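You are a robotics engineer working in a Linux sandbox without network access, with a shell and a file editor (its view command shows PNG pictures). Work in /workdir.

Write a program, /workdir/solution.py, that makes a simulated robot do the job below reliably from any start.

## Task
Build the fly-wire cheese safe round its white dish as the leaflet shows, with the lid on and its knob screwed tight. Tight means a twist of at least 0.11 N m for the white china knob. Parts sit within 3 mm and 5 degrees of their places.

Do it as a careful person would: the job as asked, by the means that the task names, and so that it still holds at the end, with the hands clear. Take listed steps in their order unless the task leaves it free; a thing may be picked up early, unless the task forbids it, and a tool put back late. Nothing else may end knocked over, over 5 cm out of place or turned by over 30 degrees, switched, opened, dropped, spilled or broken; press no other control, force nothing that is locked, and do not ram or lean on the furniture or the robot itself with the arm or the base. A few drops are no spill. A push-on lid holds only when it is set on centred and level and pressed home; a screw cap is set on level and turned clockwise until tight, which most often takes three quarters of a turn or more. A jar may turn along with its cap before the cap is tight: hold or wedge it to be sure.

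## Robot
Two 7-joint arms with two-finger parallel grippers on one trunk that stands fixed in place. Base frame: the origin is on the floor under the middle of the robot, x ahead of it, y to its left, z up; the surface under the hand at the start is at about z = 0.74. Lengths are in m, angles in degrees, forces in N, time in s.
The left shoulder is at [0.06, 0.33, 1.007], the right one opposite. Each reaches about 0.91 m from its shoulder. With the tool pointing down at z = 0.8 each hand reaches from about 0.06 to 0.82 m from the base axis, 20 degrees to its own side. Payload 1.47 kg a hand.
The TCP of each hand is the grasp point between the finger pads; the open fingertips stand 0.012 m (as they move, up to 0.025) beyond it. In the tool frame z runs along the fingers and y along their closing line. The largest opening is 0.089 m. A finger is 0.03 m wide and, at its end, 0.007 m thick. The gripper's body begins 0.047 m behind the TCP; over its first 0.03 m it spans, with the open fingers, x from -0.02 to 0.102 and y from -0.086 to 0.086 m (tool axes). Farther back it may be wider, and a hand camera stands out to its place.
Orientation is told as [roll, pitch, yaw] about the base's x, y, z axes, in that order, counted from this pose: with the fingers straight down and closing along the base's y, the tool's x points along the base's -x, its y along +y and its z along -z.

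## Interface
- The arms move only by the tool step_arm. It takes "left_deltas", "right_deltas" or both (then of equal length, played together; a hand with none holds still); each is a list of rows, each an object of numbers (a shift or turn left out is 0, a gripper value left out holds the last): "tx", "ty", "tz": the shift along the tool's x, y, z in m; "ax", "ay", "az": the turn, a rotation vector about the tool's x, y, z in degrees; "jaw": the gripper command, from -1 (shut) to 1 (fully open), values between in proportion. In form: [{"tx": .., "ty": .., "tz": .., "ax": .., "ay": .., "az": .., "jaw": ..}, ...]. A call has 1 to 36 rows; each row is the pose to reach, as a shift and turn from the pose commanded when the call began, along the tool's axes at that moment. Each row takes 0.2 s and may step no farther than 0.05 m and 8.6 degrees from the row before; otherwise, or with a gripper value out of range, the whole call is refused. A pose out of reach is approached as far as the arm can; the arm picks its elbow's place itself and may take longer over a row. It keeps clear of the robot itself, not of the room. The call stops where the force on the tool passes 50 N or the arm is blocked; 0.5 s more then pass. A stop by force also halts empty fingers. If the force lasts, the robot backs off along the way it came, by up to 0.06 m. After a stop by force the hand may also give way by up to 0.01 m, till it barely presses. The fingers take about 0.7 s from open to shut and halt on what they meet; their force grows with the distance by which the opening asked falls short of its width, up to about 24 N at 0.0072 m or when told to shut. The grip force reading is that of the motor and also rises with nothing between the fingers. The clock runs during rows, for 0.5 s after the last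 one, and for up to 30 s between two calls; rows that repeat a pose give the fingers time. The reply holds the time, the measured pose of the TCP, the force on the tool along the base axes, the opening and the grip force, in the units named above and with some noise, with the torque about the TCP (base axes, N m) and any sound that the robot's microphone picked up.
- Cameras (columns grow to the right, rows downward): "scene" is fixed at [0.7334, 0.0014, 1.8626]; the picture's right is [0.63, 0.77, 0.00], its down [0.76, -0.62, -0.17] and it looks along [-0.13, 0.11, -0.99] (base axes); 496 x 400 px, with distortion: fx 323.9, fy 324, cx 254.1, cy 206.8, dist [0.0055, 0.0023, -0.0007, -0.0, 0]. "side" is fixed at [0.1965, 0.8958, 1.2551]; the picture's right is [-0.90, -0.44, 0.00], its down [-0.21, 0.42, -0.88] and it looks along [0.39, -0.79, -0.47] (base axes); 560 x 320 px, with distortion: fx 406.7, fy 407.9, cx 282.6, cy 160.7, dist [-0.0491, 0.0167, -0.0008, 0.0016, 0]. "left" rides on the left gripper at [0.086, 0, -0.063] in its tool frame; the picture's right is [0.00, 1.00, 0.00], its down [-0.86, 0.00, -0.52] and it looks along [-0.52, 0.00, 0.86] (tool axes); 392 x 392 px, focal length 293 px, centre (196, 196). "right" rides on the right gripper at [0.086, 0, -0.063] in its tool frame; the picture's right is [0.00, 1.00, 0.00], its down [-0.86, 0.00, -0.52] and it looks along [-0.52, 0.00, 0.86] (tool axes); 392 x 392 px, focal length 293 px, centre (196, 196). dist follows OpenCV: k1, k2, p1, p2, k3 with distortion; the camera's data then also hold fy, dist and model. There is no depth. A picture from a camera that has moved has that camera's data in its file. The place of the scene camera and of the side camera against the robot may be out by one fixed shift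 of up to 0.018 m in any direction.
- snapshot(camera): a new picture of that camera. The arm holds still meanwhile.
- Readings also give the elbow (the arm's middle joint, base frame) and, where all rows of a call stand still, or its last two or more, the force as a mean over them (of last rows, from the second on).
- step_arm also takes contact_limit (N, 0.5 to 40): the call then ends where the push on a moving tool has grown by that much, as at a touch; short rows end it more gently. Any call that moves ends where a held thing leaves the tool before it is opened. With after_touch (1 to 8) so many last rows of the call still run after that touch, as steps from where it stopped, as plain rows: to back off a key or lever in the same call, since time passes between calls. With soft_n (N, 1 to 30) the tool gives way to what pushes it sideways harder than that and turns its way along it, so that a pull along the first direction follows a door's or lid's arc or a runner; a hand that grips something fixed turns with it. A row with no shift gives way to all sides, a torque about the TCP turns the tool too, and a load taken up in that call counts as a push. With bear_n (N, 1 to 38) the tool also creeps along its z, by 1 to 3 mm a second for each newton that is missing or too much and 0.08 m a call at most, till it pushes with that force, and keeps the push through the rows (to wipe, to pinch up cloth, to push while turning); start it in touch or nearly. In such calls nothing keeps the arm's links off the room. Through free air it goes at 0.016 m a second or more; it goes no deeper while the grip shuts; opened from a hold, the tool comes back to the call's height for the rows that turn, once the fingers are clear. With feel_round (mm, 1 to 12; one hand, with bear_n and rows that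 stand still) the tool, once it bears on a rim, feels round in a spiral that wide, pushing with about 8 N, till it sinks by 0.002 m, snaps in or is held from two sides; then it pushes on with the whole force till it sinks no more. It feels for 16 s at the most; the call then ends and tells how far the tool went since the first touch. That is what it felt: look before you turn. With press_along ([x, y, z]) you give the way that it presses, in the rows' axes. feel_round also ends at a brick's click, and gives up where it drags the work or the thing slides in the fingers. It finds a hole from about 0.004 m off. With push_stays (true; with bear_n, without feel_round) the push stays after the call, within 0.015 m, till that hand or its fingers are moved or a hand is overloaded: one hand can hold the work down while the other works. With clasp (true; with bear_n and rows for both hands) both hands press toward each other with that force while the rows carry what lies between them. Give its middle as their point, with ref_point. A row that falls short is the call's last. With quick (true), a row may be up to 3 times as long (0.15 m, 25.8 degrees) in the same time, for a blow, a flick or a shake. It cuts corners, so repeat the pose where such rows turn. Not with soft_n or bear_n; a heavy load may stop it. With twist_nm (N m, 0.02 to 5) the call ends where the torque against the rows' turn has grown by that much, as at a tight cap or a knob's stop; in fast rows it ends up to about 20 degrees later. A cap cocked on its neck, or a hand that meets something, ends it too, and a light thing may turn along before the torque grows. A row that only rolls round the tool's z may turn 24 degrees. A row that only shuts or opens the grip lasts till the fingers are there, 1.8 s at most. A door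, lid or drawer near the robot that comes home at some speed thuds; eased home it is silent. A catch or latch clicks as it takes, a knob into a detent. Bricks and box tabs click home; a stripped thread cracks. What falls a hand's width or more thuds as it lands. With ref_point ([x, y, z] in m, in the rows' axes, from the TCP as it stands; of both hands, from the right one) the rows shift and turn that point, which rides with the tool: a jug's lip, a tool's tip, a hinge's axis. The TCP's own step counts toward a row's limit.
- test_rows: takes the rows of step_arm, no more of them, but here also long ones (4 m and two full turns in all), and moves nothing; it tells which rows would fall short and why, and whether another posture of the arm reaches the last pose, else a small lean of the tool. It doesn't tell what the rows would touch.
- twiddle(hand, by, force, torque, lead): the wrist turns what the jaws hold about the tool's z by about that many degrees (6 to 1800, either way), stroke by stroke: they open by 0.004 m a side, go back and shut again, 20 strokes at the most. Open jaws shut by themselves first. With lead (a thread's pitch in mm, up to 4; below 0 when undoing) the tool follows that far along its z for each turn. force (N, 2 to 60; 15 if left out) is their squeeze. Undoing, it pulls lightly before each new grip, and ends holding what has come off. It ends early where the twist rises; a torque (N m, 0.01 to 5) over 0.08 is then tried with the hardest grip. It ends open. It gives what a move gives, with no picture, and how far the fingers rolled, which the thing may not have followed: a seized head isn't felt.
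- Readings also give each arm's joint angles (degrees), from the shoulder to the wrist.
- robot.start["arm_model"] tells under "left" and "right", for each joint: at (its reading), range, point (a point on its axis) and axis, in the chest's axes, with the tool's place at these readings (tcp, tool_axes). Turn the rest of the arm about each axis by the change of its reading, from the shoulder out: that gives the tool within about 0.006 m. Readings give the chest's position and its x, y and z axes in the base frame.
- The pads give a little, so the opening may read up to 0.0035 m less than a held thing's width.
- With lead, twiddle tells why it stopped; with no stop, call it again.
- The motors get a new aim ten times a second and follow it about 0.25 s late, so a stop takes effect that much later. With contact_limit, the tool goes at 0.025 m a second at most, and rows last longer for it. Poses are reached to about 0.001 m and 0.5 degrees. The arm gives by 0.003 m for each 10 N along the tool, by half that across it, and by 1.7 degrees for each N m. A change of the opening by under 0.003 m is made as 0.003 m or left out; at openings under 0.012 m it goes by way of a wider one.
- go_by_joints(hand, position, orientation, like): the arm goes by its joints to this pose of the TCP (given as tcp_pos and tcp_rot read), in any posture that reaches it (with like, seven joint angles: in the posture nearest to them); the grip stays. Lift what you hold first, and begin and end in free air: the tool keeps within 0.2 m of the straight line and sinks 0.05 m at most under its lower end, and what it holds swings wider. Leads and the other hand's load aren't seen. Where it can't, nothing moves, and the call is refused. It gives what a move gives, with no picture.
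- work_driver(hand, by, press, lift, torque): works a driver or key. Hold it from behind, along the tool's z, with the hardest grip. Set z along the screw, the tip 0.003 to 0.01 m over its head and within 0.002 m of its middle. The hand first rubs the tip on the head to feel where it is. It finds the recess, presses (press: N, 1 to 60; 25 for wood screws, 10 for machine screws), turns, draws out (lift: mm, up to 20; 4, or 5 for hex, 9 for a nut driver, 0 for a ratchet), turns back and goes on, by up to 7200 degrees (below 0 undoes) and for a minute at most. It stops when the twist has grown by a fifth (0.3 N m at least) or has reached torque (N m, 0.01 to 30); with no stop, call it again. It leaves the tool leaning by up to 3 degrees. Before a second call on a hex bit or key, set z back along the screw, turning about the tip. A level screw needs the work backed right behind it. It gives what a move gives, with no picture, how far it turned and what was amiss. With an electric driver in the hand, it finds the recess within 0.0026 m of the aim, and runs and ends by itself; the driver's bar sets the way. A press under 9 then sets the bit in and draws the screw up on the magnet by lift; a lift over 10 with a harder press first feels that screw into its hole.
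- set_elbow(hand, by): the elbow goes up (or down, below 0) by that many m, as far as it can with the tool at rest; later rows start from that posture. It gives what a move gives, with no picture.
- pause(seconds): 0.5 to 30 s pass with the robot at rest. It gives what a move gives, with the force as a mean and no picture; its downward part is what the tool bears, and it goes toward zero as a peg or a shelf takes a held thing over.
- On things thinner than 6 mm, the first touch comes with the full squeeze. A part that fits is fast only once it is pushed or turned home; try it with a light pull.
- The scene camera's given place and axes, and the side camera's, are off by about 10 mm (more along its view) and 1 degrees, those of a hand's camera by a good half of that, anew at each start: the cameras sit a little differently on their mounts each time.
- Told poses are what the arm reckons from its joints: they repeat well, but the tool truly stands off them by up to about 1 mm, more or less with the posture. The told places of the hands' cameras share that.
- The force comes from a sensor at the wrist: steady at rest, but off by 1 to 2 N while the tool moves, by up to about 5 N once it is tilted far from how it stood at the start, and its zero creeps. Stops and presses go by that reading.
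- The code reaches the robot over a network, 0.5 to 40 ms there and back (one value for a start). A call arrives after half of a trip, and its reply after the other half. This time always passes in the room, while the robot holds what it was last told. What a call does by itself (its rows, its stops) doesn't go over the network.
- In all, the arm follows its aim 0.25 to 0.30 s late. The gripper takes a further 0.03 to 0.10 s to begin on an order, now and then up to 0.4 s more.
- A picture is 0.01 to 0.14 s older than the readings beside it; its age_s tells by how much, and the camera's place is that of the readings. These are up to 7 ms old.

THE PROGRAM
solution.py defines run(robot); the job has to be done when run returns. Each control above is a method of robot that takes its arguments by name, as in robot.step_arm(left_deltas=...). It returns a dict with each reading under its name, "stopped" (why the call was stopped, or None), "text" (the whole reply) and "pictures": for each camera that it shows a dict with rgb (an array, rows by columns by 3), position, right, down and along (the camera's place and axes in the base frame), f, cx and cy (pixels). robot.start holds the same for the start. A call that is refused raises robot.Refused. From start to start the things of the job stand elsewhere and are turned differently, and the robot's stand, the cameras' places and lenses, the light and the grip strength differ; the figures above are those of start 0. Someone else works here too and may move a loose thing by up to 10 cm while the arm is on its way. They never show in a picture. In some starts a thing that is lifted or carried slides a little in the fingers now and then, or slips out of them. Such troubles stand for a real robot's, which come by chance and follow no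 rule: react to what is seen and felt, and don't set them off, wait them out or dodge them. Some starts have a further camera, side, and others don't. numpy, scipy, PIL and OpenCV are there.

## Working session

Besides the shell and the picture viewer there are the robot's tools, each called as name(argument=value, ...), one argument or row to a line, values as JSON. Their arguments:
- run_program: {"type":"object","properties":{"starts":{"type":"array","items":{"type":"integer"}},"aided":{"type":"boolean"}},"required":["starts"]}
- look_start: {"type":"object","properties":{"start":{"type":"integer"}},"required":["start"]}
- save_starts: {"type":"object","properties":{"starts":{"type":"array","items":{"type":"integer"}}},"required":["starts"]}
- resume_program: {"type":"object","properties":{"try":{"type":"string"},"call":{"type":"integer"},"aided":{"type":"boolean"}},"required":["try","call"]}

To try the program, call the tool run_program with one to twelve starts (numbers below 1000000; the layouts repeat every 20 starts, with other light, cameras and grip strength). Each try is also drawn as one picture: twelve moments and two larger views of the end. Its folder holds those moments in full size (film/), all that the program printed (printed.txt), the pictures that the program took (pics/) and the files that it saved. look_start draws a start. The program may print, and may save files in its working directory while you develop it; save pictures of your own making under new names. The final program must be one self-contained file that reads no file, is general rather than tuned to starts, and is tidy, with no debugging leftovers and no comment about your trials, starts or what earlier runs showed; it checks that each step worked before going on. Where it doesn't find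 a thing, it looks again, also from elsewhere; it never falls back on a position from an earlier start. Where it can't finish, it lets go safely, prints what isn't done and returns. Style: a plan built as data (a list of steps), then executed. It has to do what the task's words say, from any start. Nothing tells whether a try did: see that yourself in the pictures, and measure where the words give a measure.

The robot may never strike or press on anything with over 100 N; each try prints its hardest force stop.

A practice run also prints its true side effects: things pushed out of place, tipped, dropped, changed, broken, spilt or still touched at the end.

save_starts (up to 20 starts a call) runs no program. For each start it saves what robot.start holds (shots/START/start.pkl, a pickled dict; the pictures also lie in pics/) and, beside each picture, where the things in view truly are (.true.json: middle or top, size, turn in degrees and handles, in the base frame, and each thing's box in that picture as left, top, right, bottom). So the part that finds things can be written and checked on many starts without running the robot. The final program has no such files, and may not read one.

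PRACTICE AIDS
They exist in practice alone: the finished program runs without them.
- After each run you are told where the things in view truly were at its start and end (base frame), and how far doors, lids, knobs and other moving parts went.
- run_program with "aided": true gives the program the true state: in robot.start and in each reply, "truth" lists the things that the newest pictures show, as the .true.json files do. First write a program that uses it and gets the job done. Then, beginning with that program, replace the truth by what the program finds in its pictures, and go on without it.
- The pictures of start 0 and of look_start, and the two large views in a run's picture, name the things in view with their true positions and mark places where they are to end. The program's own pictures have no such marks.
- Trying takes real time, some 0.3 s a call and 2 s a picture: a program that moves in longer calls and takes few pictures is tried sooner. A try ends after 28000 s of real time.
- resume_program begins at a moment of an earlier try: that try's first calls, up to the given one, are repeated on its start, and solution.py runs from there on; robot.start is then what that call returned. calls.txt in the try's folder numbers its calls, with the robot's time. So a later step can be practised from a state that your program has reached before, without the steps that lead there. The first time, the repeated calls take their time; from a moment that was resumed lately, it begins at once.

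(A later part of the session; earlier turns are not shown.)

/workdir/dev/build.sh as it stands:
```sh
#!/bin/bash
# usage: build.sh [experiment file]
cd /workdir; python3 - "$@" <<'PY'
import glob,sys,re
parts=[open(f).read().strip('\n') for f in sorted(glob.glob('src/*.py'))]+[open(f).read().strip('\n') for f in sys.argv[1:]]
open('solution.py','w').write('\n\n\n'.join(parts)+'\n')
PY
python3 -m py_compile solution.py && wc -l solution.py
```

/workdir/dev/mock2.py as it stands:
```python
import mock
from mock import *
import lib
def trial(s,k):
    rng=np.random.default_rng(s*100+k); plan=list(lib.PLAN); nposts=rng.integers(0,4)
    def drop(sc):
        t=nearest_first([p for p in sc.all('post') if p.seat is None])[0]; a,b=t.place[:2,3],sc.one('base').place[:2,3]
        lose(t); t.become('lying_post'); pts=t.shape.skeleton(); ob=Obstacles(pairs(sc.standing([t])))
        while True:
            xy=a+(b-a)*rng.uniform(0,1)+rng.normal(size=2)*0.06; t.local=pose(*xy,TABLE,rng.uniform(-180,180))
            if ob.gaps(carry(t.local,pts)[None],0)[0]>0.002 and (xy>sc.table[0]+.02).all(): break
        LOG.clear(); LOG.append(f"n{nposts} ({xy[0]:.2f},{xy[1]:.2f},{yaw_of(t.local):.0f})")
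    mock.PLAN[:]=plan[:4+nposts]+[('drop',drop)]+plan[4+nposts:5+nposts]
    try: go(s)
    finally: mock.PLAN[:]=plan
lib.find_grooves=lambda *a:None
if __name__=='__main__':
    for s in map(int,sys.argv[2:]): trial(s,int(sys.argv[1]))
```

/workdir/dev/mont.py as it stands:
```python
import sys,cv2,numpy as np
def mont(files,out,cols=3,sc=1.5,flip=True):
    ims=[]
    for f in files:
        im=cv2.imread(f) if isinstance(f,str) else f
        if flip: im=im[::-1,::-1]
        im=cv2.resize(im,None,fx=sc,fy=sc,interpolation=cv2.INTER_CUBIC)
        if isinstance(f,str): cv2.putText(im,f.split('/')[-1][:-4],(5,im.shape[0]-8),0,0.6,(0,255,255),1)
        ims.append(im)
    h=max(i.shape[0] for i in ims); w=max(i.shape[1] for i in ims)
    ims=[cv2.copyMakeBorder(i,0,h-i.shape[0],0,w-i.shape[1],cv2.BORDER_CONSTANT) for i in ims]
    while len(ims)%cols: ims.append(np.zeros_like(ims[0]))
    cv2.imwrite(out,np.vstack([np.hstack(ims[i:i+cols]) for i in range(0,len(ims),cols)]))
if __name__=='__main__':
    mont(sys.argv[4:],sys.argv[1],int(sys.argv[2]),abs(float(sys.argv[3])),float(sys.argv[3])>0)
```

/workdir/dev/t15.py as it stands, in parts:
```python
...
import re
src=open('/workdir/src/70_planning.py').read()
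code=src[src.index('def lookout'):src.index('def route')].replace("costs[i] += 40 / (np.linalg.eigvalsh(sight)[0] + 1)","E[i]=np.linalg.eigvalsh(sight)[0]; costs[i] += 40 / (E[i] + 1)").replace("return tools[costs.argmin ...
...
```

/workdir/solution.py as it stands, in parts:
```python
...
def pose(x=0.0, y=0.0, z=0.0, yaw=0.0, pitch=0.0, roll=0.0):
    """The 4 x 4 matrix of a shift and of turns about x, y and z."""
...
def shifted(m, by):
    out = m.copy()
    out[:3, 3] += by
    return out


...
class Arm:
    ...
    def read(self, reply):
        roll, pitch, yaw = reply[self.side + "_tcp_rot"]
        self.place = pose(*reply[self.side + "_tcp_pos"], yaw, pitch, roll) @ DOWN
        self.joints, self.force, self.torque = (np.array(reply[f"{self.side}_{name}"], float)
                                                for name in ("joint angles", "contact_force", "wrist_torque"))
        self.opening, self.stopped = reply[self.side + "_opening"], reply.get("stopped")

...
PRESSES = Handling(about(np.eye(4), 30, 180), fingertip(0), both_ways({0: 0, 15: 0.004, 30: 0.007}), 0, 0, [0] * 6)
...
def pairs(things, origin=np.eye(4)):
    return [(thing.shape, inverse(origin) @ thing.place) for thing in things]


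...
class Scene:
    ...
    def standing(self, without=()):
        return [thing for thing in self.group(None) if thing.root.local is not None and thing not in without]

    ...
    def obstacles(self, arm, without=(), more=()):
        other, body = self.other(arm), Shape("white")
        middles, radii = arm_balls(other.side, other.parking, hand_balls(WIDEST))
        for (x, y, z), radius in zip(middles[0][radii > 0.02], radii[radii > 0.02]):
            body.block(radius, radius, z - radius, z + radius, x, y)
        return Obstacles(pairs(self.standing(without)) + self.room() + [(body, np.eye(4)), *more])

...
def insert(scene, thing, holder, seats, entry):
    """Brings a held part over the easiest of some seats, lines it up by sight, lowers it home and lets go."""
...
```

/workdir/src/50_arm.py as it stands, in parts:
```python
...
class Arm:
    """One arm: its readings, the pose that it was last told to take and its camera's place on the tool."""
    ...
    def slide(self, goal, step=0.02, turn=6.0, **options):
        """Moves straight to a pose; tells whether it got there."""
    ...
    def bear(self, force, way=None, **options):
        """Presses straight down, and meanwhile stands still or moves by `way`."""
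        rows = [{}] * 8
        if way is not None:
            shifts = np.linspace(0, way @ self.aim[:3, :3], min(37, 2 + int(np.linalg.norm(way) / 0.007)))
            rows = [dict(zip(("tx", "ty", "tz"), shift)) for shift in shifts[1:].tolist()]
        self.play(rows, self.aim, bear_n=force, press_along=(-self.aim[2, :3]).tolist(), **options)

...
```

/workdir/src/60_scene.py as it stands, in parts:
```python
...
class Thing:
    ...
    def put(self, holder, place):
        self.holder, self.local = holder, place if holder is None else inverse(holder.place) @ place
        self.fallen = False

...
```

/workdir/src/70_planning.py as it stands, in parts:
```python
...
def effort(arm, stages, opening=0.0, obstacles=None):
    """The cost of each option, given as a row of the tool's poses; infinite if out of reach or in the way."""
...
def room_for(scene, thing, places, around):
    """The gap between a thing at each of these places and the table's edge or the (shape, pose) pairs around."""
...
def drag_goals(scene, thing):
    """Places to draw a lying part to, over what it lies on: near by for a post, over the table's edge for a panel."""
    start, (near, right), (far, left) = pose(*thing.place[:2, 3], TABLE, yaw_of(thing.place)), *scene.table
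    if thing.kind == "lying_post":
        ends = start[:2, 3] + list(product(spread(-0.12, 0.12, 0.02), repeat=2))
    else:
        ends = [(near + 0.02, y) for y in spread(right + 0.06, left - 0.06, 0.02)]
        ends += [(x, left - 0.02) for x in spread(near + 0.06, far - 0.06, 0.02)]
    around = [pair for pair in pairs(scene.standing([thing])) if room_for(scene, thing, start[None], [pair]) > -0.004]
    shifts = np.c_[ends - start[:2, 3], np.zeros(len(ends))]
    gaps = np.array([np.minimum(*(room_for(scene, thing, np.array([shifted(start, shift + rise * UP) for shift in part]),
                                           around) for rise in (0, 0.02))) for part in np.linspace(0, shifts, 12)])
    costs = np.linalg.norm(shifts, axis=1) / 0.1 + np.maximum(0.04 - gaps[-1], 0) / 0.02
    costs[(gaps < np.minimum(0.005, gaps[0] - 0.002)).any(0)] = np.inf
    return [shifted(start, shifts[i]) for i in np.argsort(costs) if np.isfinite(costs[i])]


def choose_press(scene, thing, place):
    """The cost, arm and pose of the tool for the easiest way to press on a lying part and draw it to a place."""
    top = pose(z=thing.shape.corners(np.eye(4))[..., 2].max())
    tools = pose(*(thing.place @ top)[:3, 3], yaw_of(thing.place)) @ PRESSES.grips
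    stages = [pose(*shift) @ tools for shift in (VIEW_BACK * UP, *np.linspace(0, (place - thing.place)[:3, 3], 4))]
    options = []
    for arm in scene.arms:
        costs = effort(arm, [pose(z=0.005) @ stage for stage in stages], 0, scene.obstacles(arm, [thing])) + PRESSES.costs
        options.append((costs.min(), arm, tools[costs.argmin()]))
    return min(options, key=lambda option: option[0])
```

```bash
cd /workdir; cat dev/mock.py dev/lib.py dev/drop.py dev/expP.py dev/dbg.py
```

```text
"""Kinematic mock: the planner on the surveyed layouts, with perfect sight."""
from lib import *
import lib
SC=pickle.load(open('scenes.pkl','rb'))
class Refused(Exception): pass
def setq(a,q): a.joints=np.array(q,float); a.place=a.aim=link_frames(a.side,a.joints)[-1][0]
def play(a,rows,goal,**o):
    if 'jaw' in rows[0]:
        w=(rows[0]['jaw']+1)/2*WIDEST; a.opening=w if w>0 else CUR['width']; return True
    if len(rows)>1 and set(rows[0])=={'az','tz'}:
        a.joints=a.joints+np.eye(7)[6]*SENSES[a.side][6]*rows[-1]['az']; a.place=a.aim=goal; CUR['turn']+=rows[-1]['az']>200; return CUR['turn']<9 or bool(a.joints.__setitem__(6,0))
    a.torque=np.array([0,0,.3])
    q,sp=solve(a.side,goal)
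    if sp[0]<0: LOG.append(f'UNREACH{sp[0]:.3f}')
    if np.abs(q[0]-a.joints).max()>60 and CUR['turn']==0: LOG.append('JUMP')
    a.joints=q[0]; a.place=a.aim=goal; a.stopped=None; return True
def swing(a,q):
    sc=CUR['scene']; g=sc.obstacles(a).gaps(*arm_balls(a.side,np.linspace(a.joints,q,30),sc.riders(a)))
    if g.min()<0.004: LOG.append(f'<gap {g.min()*1e3:.0f} at {g.argmin()} {a.place[:3,3].round(2)}->{link_frames(a.side,q)[-1][0,:3,3].round(2)}>')
    CUR['gap']=min(CUR['gap'],g.min()); CUR['n']+=1; setq(a,q)
Arm.play=play; Arm.swing=swing
Scene.look=lambda *a:None; lib.line_up=lambda *a,**k:None; lib.observe=lambda *a:None; lib.measure_in_hand=lambda *a,**k:None; lib.check_seated=lambda *a:None; lib.survey=lambda *a:None
def grooves(pic,post):
    T=min(CUR['T']['post'],key=lambda p:np.linalg.norm((p-post.place)[:2,3])); k=round((yaw_of(T)-yaw_of(post.place))/90); post.local=post.local@pose(yaw=90*k)
lib.find_grooves=grooves
_take=lib.take
def take(scene,thing,chooser):
    CUR['width']=HANDLING[thing.kind].width; last=[]
    def ch(): last[:]=chooser(); return last
    arm,grip=_take(scene,thing,ch); t=180-lean_of(grip)
    LOG.append(f"{thing.kind[:2]}{arm.side[0].upper()}{last[0]:.1f}"+(f"/{t:.0f}" if t>1 and thing.kind!='dish' else '')); return arm,grip
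lib.take=take
_sh=lib.shove
def shove(scene,h,place):
    d=(place-h.root.place)[:2,3]*100; LOG.append(f"[{d[0]:.0f},{d[1]:.0f},{(yaw_of(place)-yaw_of(h.root.place)+180)%360-180:.0f}]"); _sh(scene,h,place)
lib.shove=shove
def lower(arm,thing,goal,entry):
    arm.slide(shifted(arm.aim,(goal[2,3]-thing.place[2,3])*UP)); return 0
lib.lower=lower
LOG=[];CUR={}
def go(s,change=None):
    r=fake_robot(startof(s)); r.Refused=Refused; sc=Scene(r); LOG.clear(); CUR.update(scene=sc,gap=1,n=0,T=truth(s),turn=0); t0=time.time()
    for k,p in SC[s]['places'].items(): sc.one(k).local=p; sc.homes[sc.one(k)]=p
    sc.table,sc.wall=SC[s]['table'],SC[s]['wall']; turn_parking_outward(sc)
    for a in sc.arms: setq(a,a.parking)
    if change: change(sc)
    for title,action,*args in PLAN[1:]:
        try: action(sc,*args)
        except Trouble as e: LOG.append(f'FAIL {title}: {e}'); break
    print(s,f"park{sc.arms[1].parking[0]:.0f}",*LOG,f"gap {CUR['gap']*1e3:.0f} n{CUR['n']} {time.time()-t0:.0f}s",flush=True); return sc
if __name__=='__main__':
    for s in map(int,sys.argv[1:]) if sys.argv[1:] else range(20): go(s)
import glob,pickle,json,sys,time,types
for _f in sorted(glob.glob('/workdir/src/*.py')): exec(compile(open(_f).read(),_f,'exec'))
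from mont import mont
def lean_of(m): return np.degrees(np.arccos(np.clip(m[2, 2], -1, 1)))
np.set_printoptions(precision=4,suppress=True,linewidth=170)
def fake_robot(r): return types.SimpleNamespace(start=r)
def oldpic(f,arm):
    r=pickle.load(open('/workdir/runs/'+f+'.pkl','rb')); arm.read(r['last'])
    return Picture(r['pictures'][arm.side],arm)
def draw(fit,S=3,crop=True,gamma=0.75,size=620):
    ims={}
    for pic,px,n,_ in fit.lines():
        if id(pic) not in ims: ims[id(pic)]=[cv2.resize((255*(pic.rgb[:,:,::-1]/255.)**gamma).astype(np.uint8),None,fx=S,fy=S,interpolation=cv2.INTER_CUBIC),[]]
        im,al=ims[id(pic)]; al+=list(px)
        for p in px: cv2.circle(im,tuple(int(v) for v in np.round((p+.5)*S-.5)),1,(0,0,255),-1)
    out=[]
    for im,al in ims.values():
        if crop and al:
            lo=np.maximum((np.min(al,0)-12)*S,0).astype(int); hi=((np.max(al,0)+12)*S).astype(int); im=im[lo[1]:hi[1],lo[0]:hi[0]]
        f=min(1,size/max(im.shape)); out.append(cv2.resize(im,None,fx=f,fy=f,interpolation=cv2.INTER_AREA))
    return out
def sheet(ims,out='/workdir/pics/a.png',cols=4,H=480):
    rows=[]
    for i in range(0,len(ims),cols):
        r=np.zeros((H,cols*H,3),np.uint8)
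        for j,im in enumerate(ims[i:i+cols]):
            s=H/max(im.shape[:2]); im=cv2.resize(im,None,fx=s,fy=s,interpolation=cv2.INTER_AREA)[:H,:H]; r[:im.shape[0],j*H:j*H+im.shape[1]]=im
        rows.append(r)
    cv2.imwrite(out,np.vstack(rows))
def rdir(s): return f"{'014' if s<10 else '015'}_start{s}"
def startof(s): return pickle.load(open(f'/workdir/runs/{rdir(s)}/start.pkl','rb'))
def kind_of(n): return ('post_rack' if n=='post rack' else 'panel_rack' if n=='panel rack' else 'post' if 'post' in n else 'panel' if 'panel' in n else 'base' if 'base' in n else 'frame' if 'frame' in n else 'lid' if 'lid' in n else 'dish' if 'dish' in n else 'knob' if 'knob' in n else n)
def truth(s):
    out={}
    for t in startof(s)['truth']: out.setdefault(kind_of(t['name']),[]).append(pose(*t['centre'][:2],TABLE,t.get('yaw',0)))
    return out
def load(run,n):
    d=glob.glob(f'/workdir/runs/{run}*')[0]; st=pickle.load(open(f'{d}/p{n:03d}.pkl','rb'))
    sc=Scene(fake_robot(startof(0))); arms={a.side:a for a in sc.arms}; arm=arms[st['side']]
    arm.place,arm.opening,arm.mount=st['tool'],st['opening'],st['mount']
    for t,(k,h,l) in zip(sc.things,st['things']): t.kind,t.shape=k,SHAPES[k]; t.rack=sc.one(k.split('_')[-1]+'_rack') if k.split('_')[-1] in SLOTS else None; t.holder=sc.things[h] if isinstance(h,int) else h and arms[h]; t.local=l
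    st['rgb']=cv2.imdecode(st['rgb'],1)
    return sc,arm,Picture(st,arm,sc.group(arm))
def overlay(sc,pic,things=None,S=3,crop=False,size=900):
    things=things or [t for t in sc.things if t.root.local is not None and t.kind!='leaflet']
    f=Fit.__new__(Fit); f.layout=lambda x:[(pic,pic.camera,*p) for p in pairs(things)]; f.doubt=np.ones(1); f.x=np.zeros(1); f.cover=sc.cover([pic],things)
    return draw(f,S=S,crop=crop,size=size)[0]
# practice only: lets the part go somewhere along its loaded way
DROP = dict(want=lambda thing: False, rng=None)
_drive = drive
def drive(scene, arm, joints):
    thing = held(scene, arm)
    if thing and np.abs(arm.joints - joints).max() > 1 and DROP['want'](thing):
        way = np.r_[[arm.joints], route(scene, arm, joints)]
        dense = np.concatenate([np.linspace(a, b, 40) for a, b in zip(way, way[1:])])
        tools = link_frames(arm.side, dense)[-1]; s = np.r_[0, np.cumsum(np.linalg.norm(np.diff(tools[:, :3, 3], axis=0), axis=1))]
        share = DROP['rng'].uniform(0.05, 1.0); k = int(np.searchsorted(s, share * s[-1] - 0.05)); e = min(len(s) - 1, int(np.searchsorted(s, share * s[-1] + 0.03)))
        for q in way[1:k // 40 + 1]: arm.swing(q)
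        if np.abs(arm.joints - dense[k]).max() > 1: arm.swing(dense[k])
        w = inverse(arm.aim) @ tools[e]; tw = Rotation.from_matrix(w[:3, :3]).as_rotvec(degrees=True)
        n = int(max(2, np.ceil(np.linalg.norm(w[:3, 3]) / 0.04), np.ceil(np.linalg.norm(tw) / 8)))
        jaw = 2 * (HANDLING[thing.kind].width + 0.012) / WIDEST - 1
        rows = [dict(zip(("tx", "ty", "tz", "ax", "ay", "az"), map(float, np.r_[w[:3, 3], tw] * min(1, (i + 1) / n))), **({'jaw': jaw} if i >= n - 2 else {})) for i in range(n + 2)]
        arm.play(rows, tools[e]); print(f'DROPPED {thing.kind} at share {share:.2f}, foot {(thing.place[:3, 3] - TABLE * UP).round(3).tolist()}'); say('DROPPED', thing.kind)
        arm.jaws(0)
        return check_hold(scene, arm)
    return _drive(scene, arm, joints)
def run(robot):
    sc = Scene(robot); DROP['rng'] = np.random.default_rng(int(abs(robot.start['left_tcp_pos'][0]) * 1e4) + SEED)
    for step in PLAN[:4]: carry_out(robot, sc, *step)
    for step in [s for s in PLAN if s[-1] in ('post', 'panel')][:8 if KIND == 'panel' else 4]:
        armed = [step[-1] == KIND]
        def want(t):
            go = armed[0] and t.kind == KIND; armed[0] = False
            return go
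        DROP['want'] = want
        ok = carry_out(robot, sc, *step); print('->', step[0], ok)
        if not ok:
            carry_out(robot, sc, 'let go', let_go_safely)
            for t in [t for t in sc.things if t.name == KIND and t.holder is None]:
                t.become(t.kind); t.fallen = False; t.kind = 'junk'; KIT['junk'] = 360
    clear_hands(sc)
_bm = Scene.best_match
def bm(self, p, t):
    r = _bm(self, p, t); m = r[1]; print(f'   match p{p[0].n} {t.kind} {r[0]:.2f}', ((m[:3, 3] - TABLE * UP) * 1e3).round(), round(yaw_of(m)), round(lean_of(m))); return r
Scene.best_match = bm
traced('stand_up'); traced('set_down')
import pickle, time
np.set_printoptions(precision=1, suppress=True, linewidth=200)
DBG = dict(n=0, t=0, truth={}, log=open('log.txt', 'w', buffering=1))
def say(*a): print(f"{DBG['t']:.0f}", *a, file=DBG['log'])
def lean_of(m): return np.degrees(np.arccos(np.clip(m[2, 2], -1, 1)))
def p6(m): return np.r_[m[:3, 3] * 1e3, Rotation.from_matrix(m[:3, :3]).as_rotvec(degrees=True)]
_read = Arm.read
def read(self, r):
    _read(self, r); DBG['t'] = r['time']; self.reply = r
    snd = [l for l in r.get('text', '').split('\n') if 'sound' in l or 'heard' in l]
    if self.stopped or snd: say('   stop', self.side[0], str(self.stopped)[:70], self.place[:3, 3] * 1e3, 'F', self.force, *snd)
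Arm.read = read
_look = Scene.look
def look(self, arm):
    p = _look(self, arm); DBG['n'] += 1; p.n = DBG['n']
    st = dict(rgb=p.rgb, f=p.focal, cx=p.centre[0] + .5, cy=p.centre[1] + .5, side=arm.side, tool=p.tool, opening=arm.opening, mount=arm.mount,
              things=[(t.kind, self.things.index(t.holder) if isinstance(t.holder, Thing) else t.holder and t.holder.side, t.local) for t in self.things])
    st['rgb'] = cv2.imencode('.png', p.rgb)[1]; pickle.dump(st, open(f"p{p.n:03d}.pkl", 'wb')); return p
Scene.look = look
_measure = Scene.measure
def measure(self, pictures, thing, doubt, pivot=None, search=True, by=None):
    f = _measure(self, pictures, thing, doubt, pivot, search, by); d = np.asarray(doubt, float); x = np.zeros(6); x[d > 0] = f.x
    if thing.kind != 'leaflet': say(f"   p{pictures[0].n} {thing.kind}{'@hand' if isinstance(thing.holder, Arm) else '/' + by[0].kind if by else ''} {f.support:.2f}/{f.count}", (x * [1e3, 1e3, 1e3, 1, 1, 1])[d > 0])
    return f
Scene.measure = measure
def traced(name, after=lambda r, *a: ''):
    fn = globals()[name]
    def w(*a, **k):
        try: r = fn(*a, **k)
        except Exception as e: say(' ', name, 'RAISED', repr(e)[:200]); raise
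        say(' ', name, after(r, *a)); return r
    globals()[name] = w
traced('take', lambda r, sc, t, c: f"{t.kind} {r[0].side} tilt {180 - lean_of(r[1]):.0f} w={r[0].opening * 1e3:.1f} at {t.place[:2, 3] * 1e3} q={r[0].joints.round()}")
traced('lower', lambda r, arm, t, goal, e: f"above {r * 1e3:.1f} err {p6(inverse(goal) @ t.place)} F {arm.force}")
traced('shove', lambda r, sc, h, place: f"{h.root.kind} miss {p6(inverse(place) @ h.root.place)}")
traced('tighten', lambda r, arm: f"{r} wrist {arm.wrist:.0f} T {arm.torque * 100}")
traced('measure_in_hand', lambda r, sc, p, t, *a: f"{t.kind} {r} p{p.n} {p6(t.local)}")
traced("insert"); traced('check_seated'); traced('survey')
_roll = Arm.roll
def roll(self, *a, **k):
    r = _roll(self, *a, **k); say('   roll', round(a[0]), r, f'wrist {self.wrist:.0f} z {self.place[2, 3] * 1e3:.1f} w {self.opening * 1e3:.1f}', 'F', self.force, 'T', self.torque * 100); return r
Arm.roll = roll
_init = Scene.__init__
def init(self, robot): _init(self, robot); DBG['scene'] = self
Scene.__init__ = init
_bear = Arm.bear
def bear(self, *a, **k):
    _bear(self, *a, **k); say('   bear', a, k, self.place[:3, 3] * 1e3, self.force)
Arm.bear = bear
def announce(title, action):
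    def w(*a): say('==', title); return action(*a)
    return globals()['survey'] if action.__name__ == 'survey' else w
PLAN = [(t, announce(t, a), *r) for t, a, *r in PLAN]
```

```bash
cd /workdir; python3 - <<'E'
import sys; sys.path.insert(0,'dev')
p='src/70_planning.py'; s=open(p).read()
old=s[s.index("    around = [pair for pair in pairs(scene.standing([thing])) if room_for"):s.index("    costs = np.linalg.norm(shifts, axis=1) / 0.1")]
new='''    around = [pair for pair in pairs(scene.standing([thing])) if room_for(scene, thing, start[None], [pair]) > -0.004]
    shifts = np.c_[ends - start[:2, 3], np.zeros(len(ends))]
    ways = np.array([[shifted(start, shift) for shift in part] for part in np.linspace(0, shifts, 12)])
    gaps = np.array([[room_for(scene, thing, pose(z=rise) @ way, around) for way in ways] for rise in (0, 0.02)]).min(0)
'''
s=s.replace(old,new)
old='''    options = []
    for arm in scene.arms:
        costs = effort(arm, [pose(z=0.005) @ stage for stage in stages], 0, scene.obstacles(arm, [thing])) + PRESSES.costs
'''
new='''    stages, options = [pose(z=0.005) @ stage for stage in stages], []
    for arm in scene.arms:
        costs = effort(arm, stages, 0, scene.obstacles(arm, [thing])) + PRESSES.costs
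'''
assert old in s
s=s.replace(old,new)
open(p,'w').write(s)
E
awk 'length>120 {print FILENAME": "FNR": "length}' src/*.py; dev/build.sh; python3 - <<'E'
import ast,collections,re
src=open('/workdir/solution.py').read(); t=ast.parse(src)
names=collections.Counter(re.findall(r'[A-Za-z_]\w*',src))
defs=[]
for n in ast.walk(t):
    if isinstance(n,(ast.FunctionDef,ast.ClassDef)): defs.append(n.name)
    if isinstance(n,ast.Name) and isinstance(n.ctx,ast.Store): defs.append(n.id)
    if isinstance(n,ast.alias): defs.append(n.asname or n.name)
    if isinstance(n,ast.Attribute) and isinstance(n.ctx,ast.Store): defs.append(n.attr)
print([d for d in set(defs) if names[d]<2])
# unused locals/args
for f in ast.walk(t):
    if isinstance(f,ast.FunctionDef):
        st={n.id for n in ast.walk(f) if isinstance(n,ast.Name) and isinstance(n.ctx,ast.Store)}|{a.arg for a in f.args.args}
        ld={n.id for n in ast.walk(f) if isinstance(n,ast.Name) and isinstance(n.ctx,ast.Load)}
        u=st-ld-{'_','self'}
        if u: print(f.name,u)
import builtins,symtable
g={n for n in dir(builtins)}
st=symtable.symtable(src,'s','exec'); top={s.get_name() for s in st.get_symbols() if s.is_assigned() or s.is_imported() or s.is_namespace()}
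def walk(x):
    for s in x.get_symbols():
        if s.is_global() and s.is_referenced() and s.get_name() not in top|g: print('undefined',x.get_name(),s.get_name())
    for c in x.get_children(): walk(c)
walk(st)
E
```

```text
1857 solution.py
[]
```

```bash
cd /workdir/dev; python3 - <<'E'
s=open('mock.py').read()
s=s.replace("LOG=[];CUR={}","""def bear(a,force,way=None,**o):
    if way is not None: a.slide(shifted(a.aim,way)); CUR['way']=way; LOG.append(f'drag{(way[:2]*100).round()}')
Arm.bear=bear
def survey_(sc):
    for t in sc.things:
        if t.fallen and 'way' in CUR: t.put(None,shifted(t.local,CUR.pop('way')))
lib.survey=survey_
LOG=[];CUR={}""")
open('mock.py','w').write(s)
E
(timeout 560 python3 mock2.py 0 0 1 2 3 4 5 6 7 8 9 > /tmp/m1.txt 2>&1 &  timeout 560 python3 mock2.py 0 10 11 12 13 14 15 16 17 18 19 > /tmp/m2.txt 2>&1; wait); cat /tmp/m1.txt /tmp/m2.txt | cut -c1-260
```

```text
0 park-5 n3 (0.44,0.18,131) lyR10.5/45 poL0.0 gap 8 n25 13s
1 park-10 n3 (0.44,0.14,141) lyR9.5/45 poL0.0 gap 6 n29 16s
2 park-20 n0 (0.49,0.08,-175) FAIL stand post 1 in the base: the post lies where it can be neither gripped nor drawn out gap 15 n4 10s
3 park-20 n0 (0.55,0.08,156) lyL2.7 lyL10.9/45 poL2.0/20 gap 8 n21 15s
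4 park-30 n3 (0.31,-0.01,-170) lyL10.1/45 poR0.0 gap 9 n25 14s
5 park-20 n2 (0.45,0.10,-140) lyL9.7/45 poL0.0 gap 5 n24 17s
6 park-20 n1 (0.42,0.20,89) drag[-4.  0.] lyL10.6/45 poL0.0 gap 9 n23 13s
7 park-20 n0 (0.51,0.23,10) lyR4.8/22 lyL9.9/45 poR0.0 gap 8 n21 17s
8 park-30 n0 (0.42,0.13,-124) lyL10.9/45 <gap 4 at 25 [0.49 0.12 1.  ]->[0.49 0.12 0.97]> poR0.0 gap 4 n15 10s
9 park-30 n2 (0.42,0.09,100) FAIL stand post 3 in the base: the post lies where it can be neither gripped nor drawn out gap 9 n18 16s
10 park-20 n0 (0.44,0.08,-101) lyL9.4/45 poL2.0/20 gap 9 n16 14s
11 park-10 n1 (0.46,0.31,-113) lyL10.1/45 poL0.0 gap 9 n26 15s
12 park-30 n2 (0.56,0.04,-135) lyL9.1/45 poR0.0 gap 9 n29 17s
13 park-20 n2 (0.67,0.06,123) drag[-4.  6.] lyL10.8/45 poL0.0 gap 9 n25 14s
14 park-5 n0 (0.62,0.41,163) lyL2.7 lyL10.2/45 poL2.2/20 gap 8 n18 15s
15 park-5 n0 (0.47,0.32,-147) lyL2.8 lyL10.0/45 poL2.0/20 gap 8 n22 14s
16 park-20 n1 (0.46,0.06,55) lyL2.8 lyL9.7/45 poL0.9 gap 9 n25 17s
17 park-30 n0 (0.51,0.03,-169) drag[-4.  0.] lyL10.7/45 poR0.7 gap 9 n17 13s
18 park-10 n3 (0.68,0.08,-21) lyL3.4 lyL9.8/45 poL0.0 gap 9 n34 20s
19 park-5 n3 (0.36,0.13,-102) drag[0. 4.] lyL9.3/45 poL0.3 gap 9 n27 15s
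```

```bash
cd /workdir; dev/build.sh; cp -r src src_ctx13a; grep -c "DBG\|pickle" solution.py
```

```text
1857 solution.py
0
```

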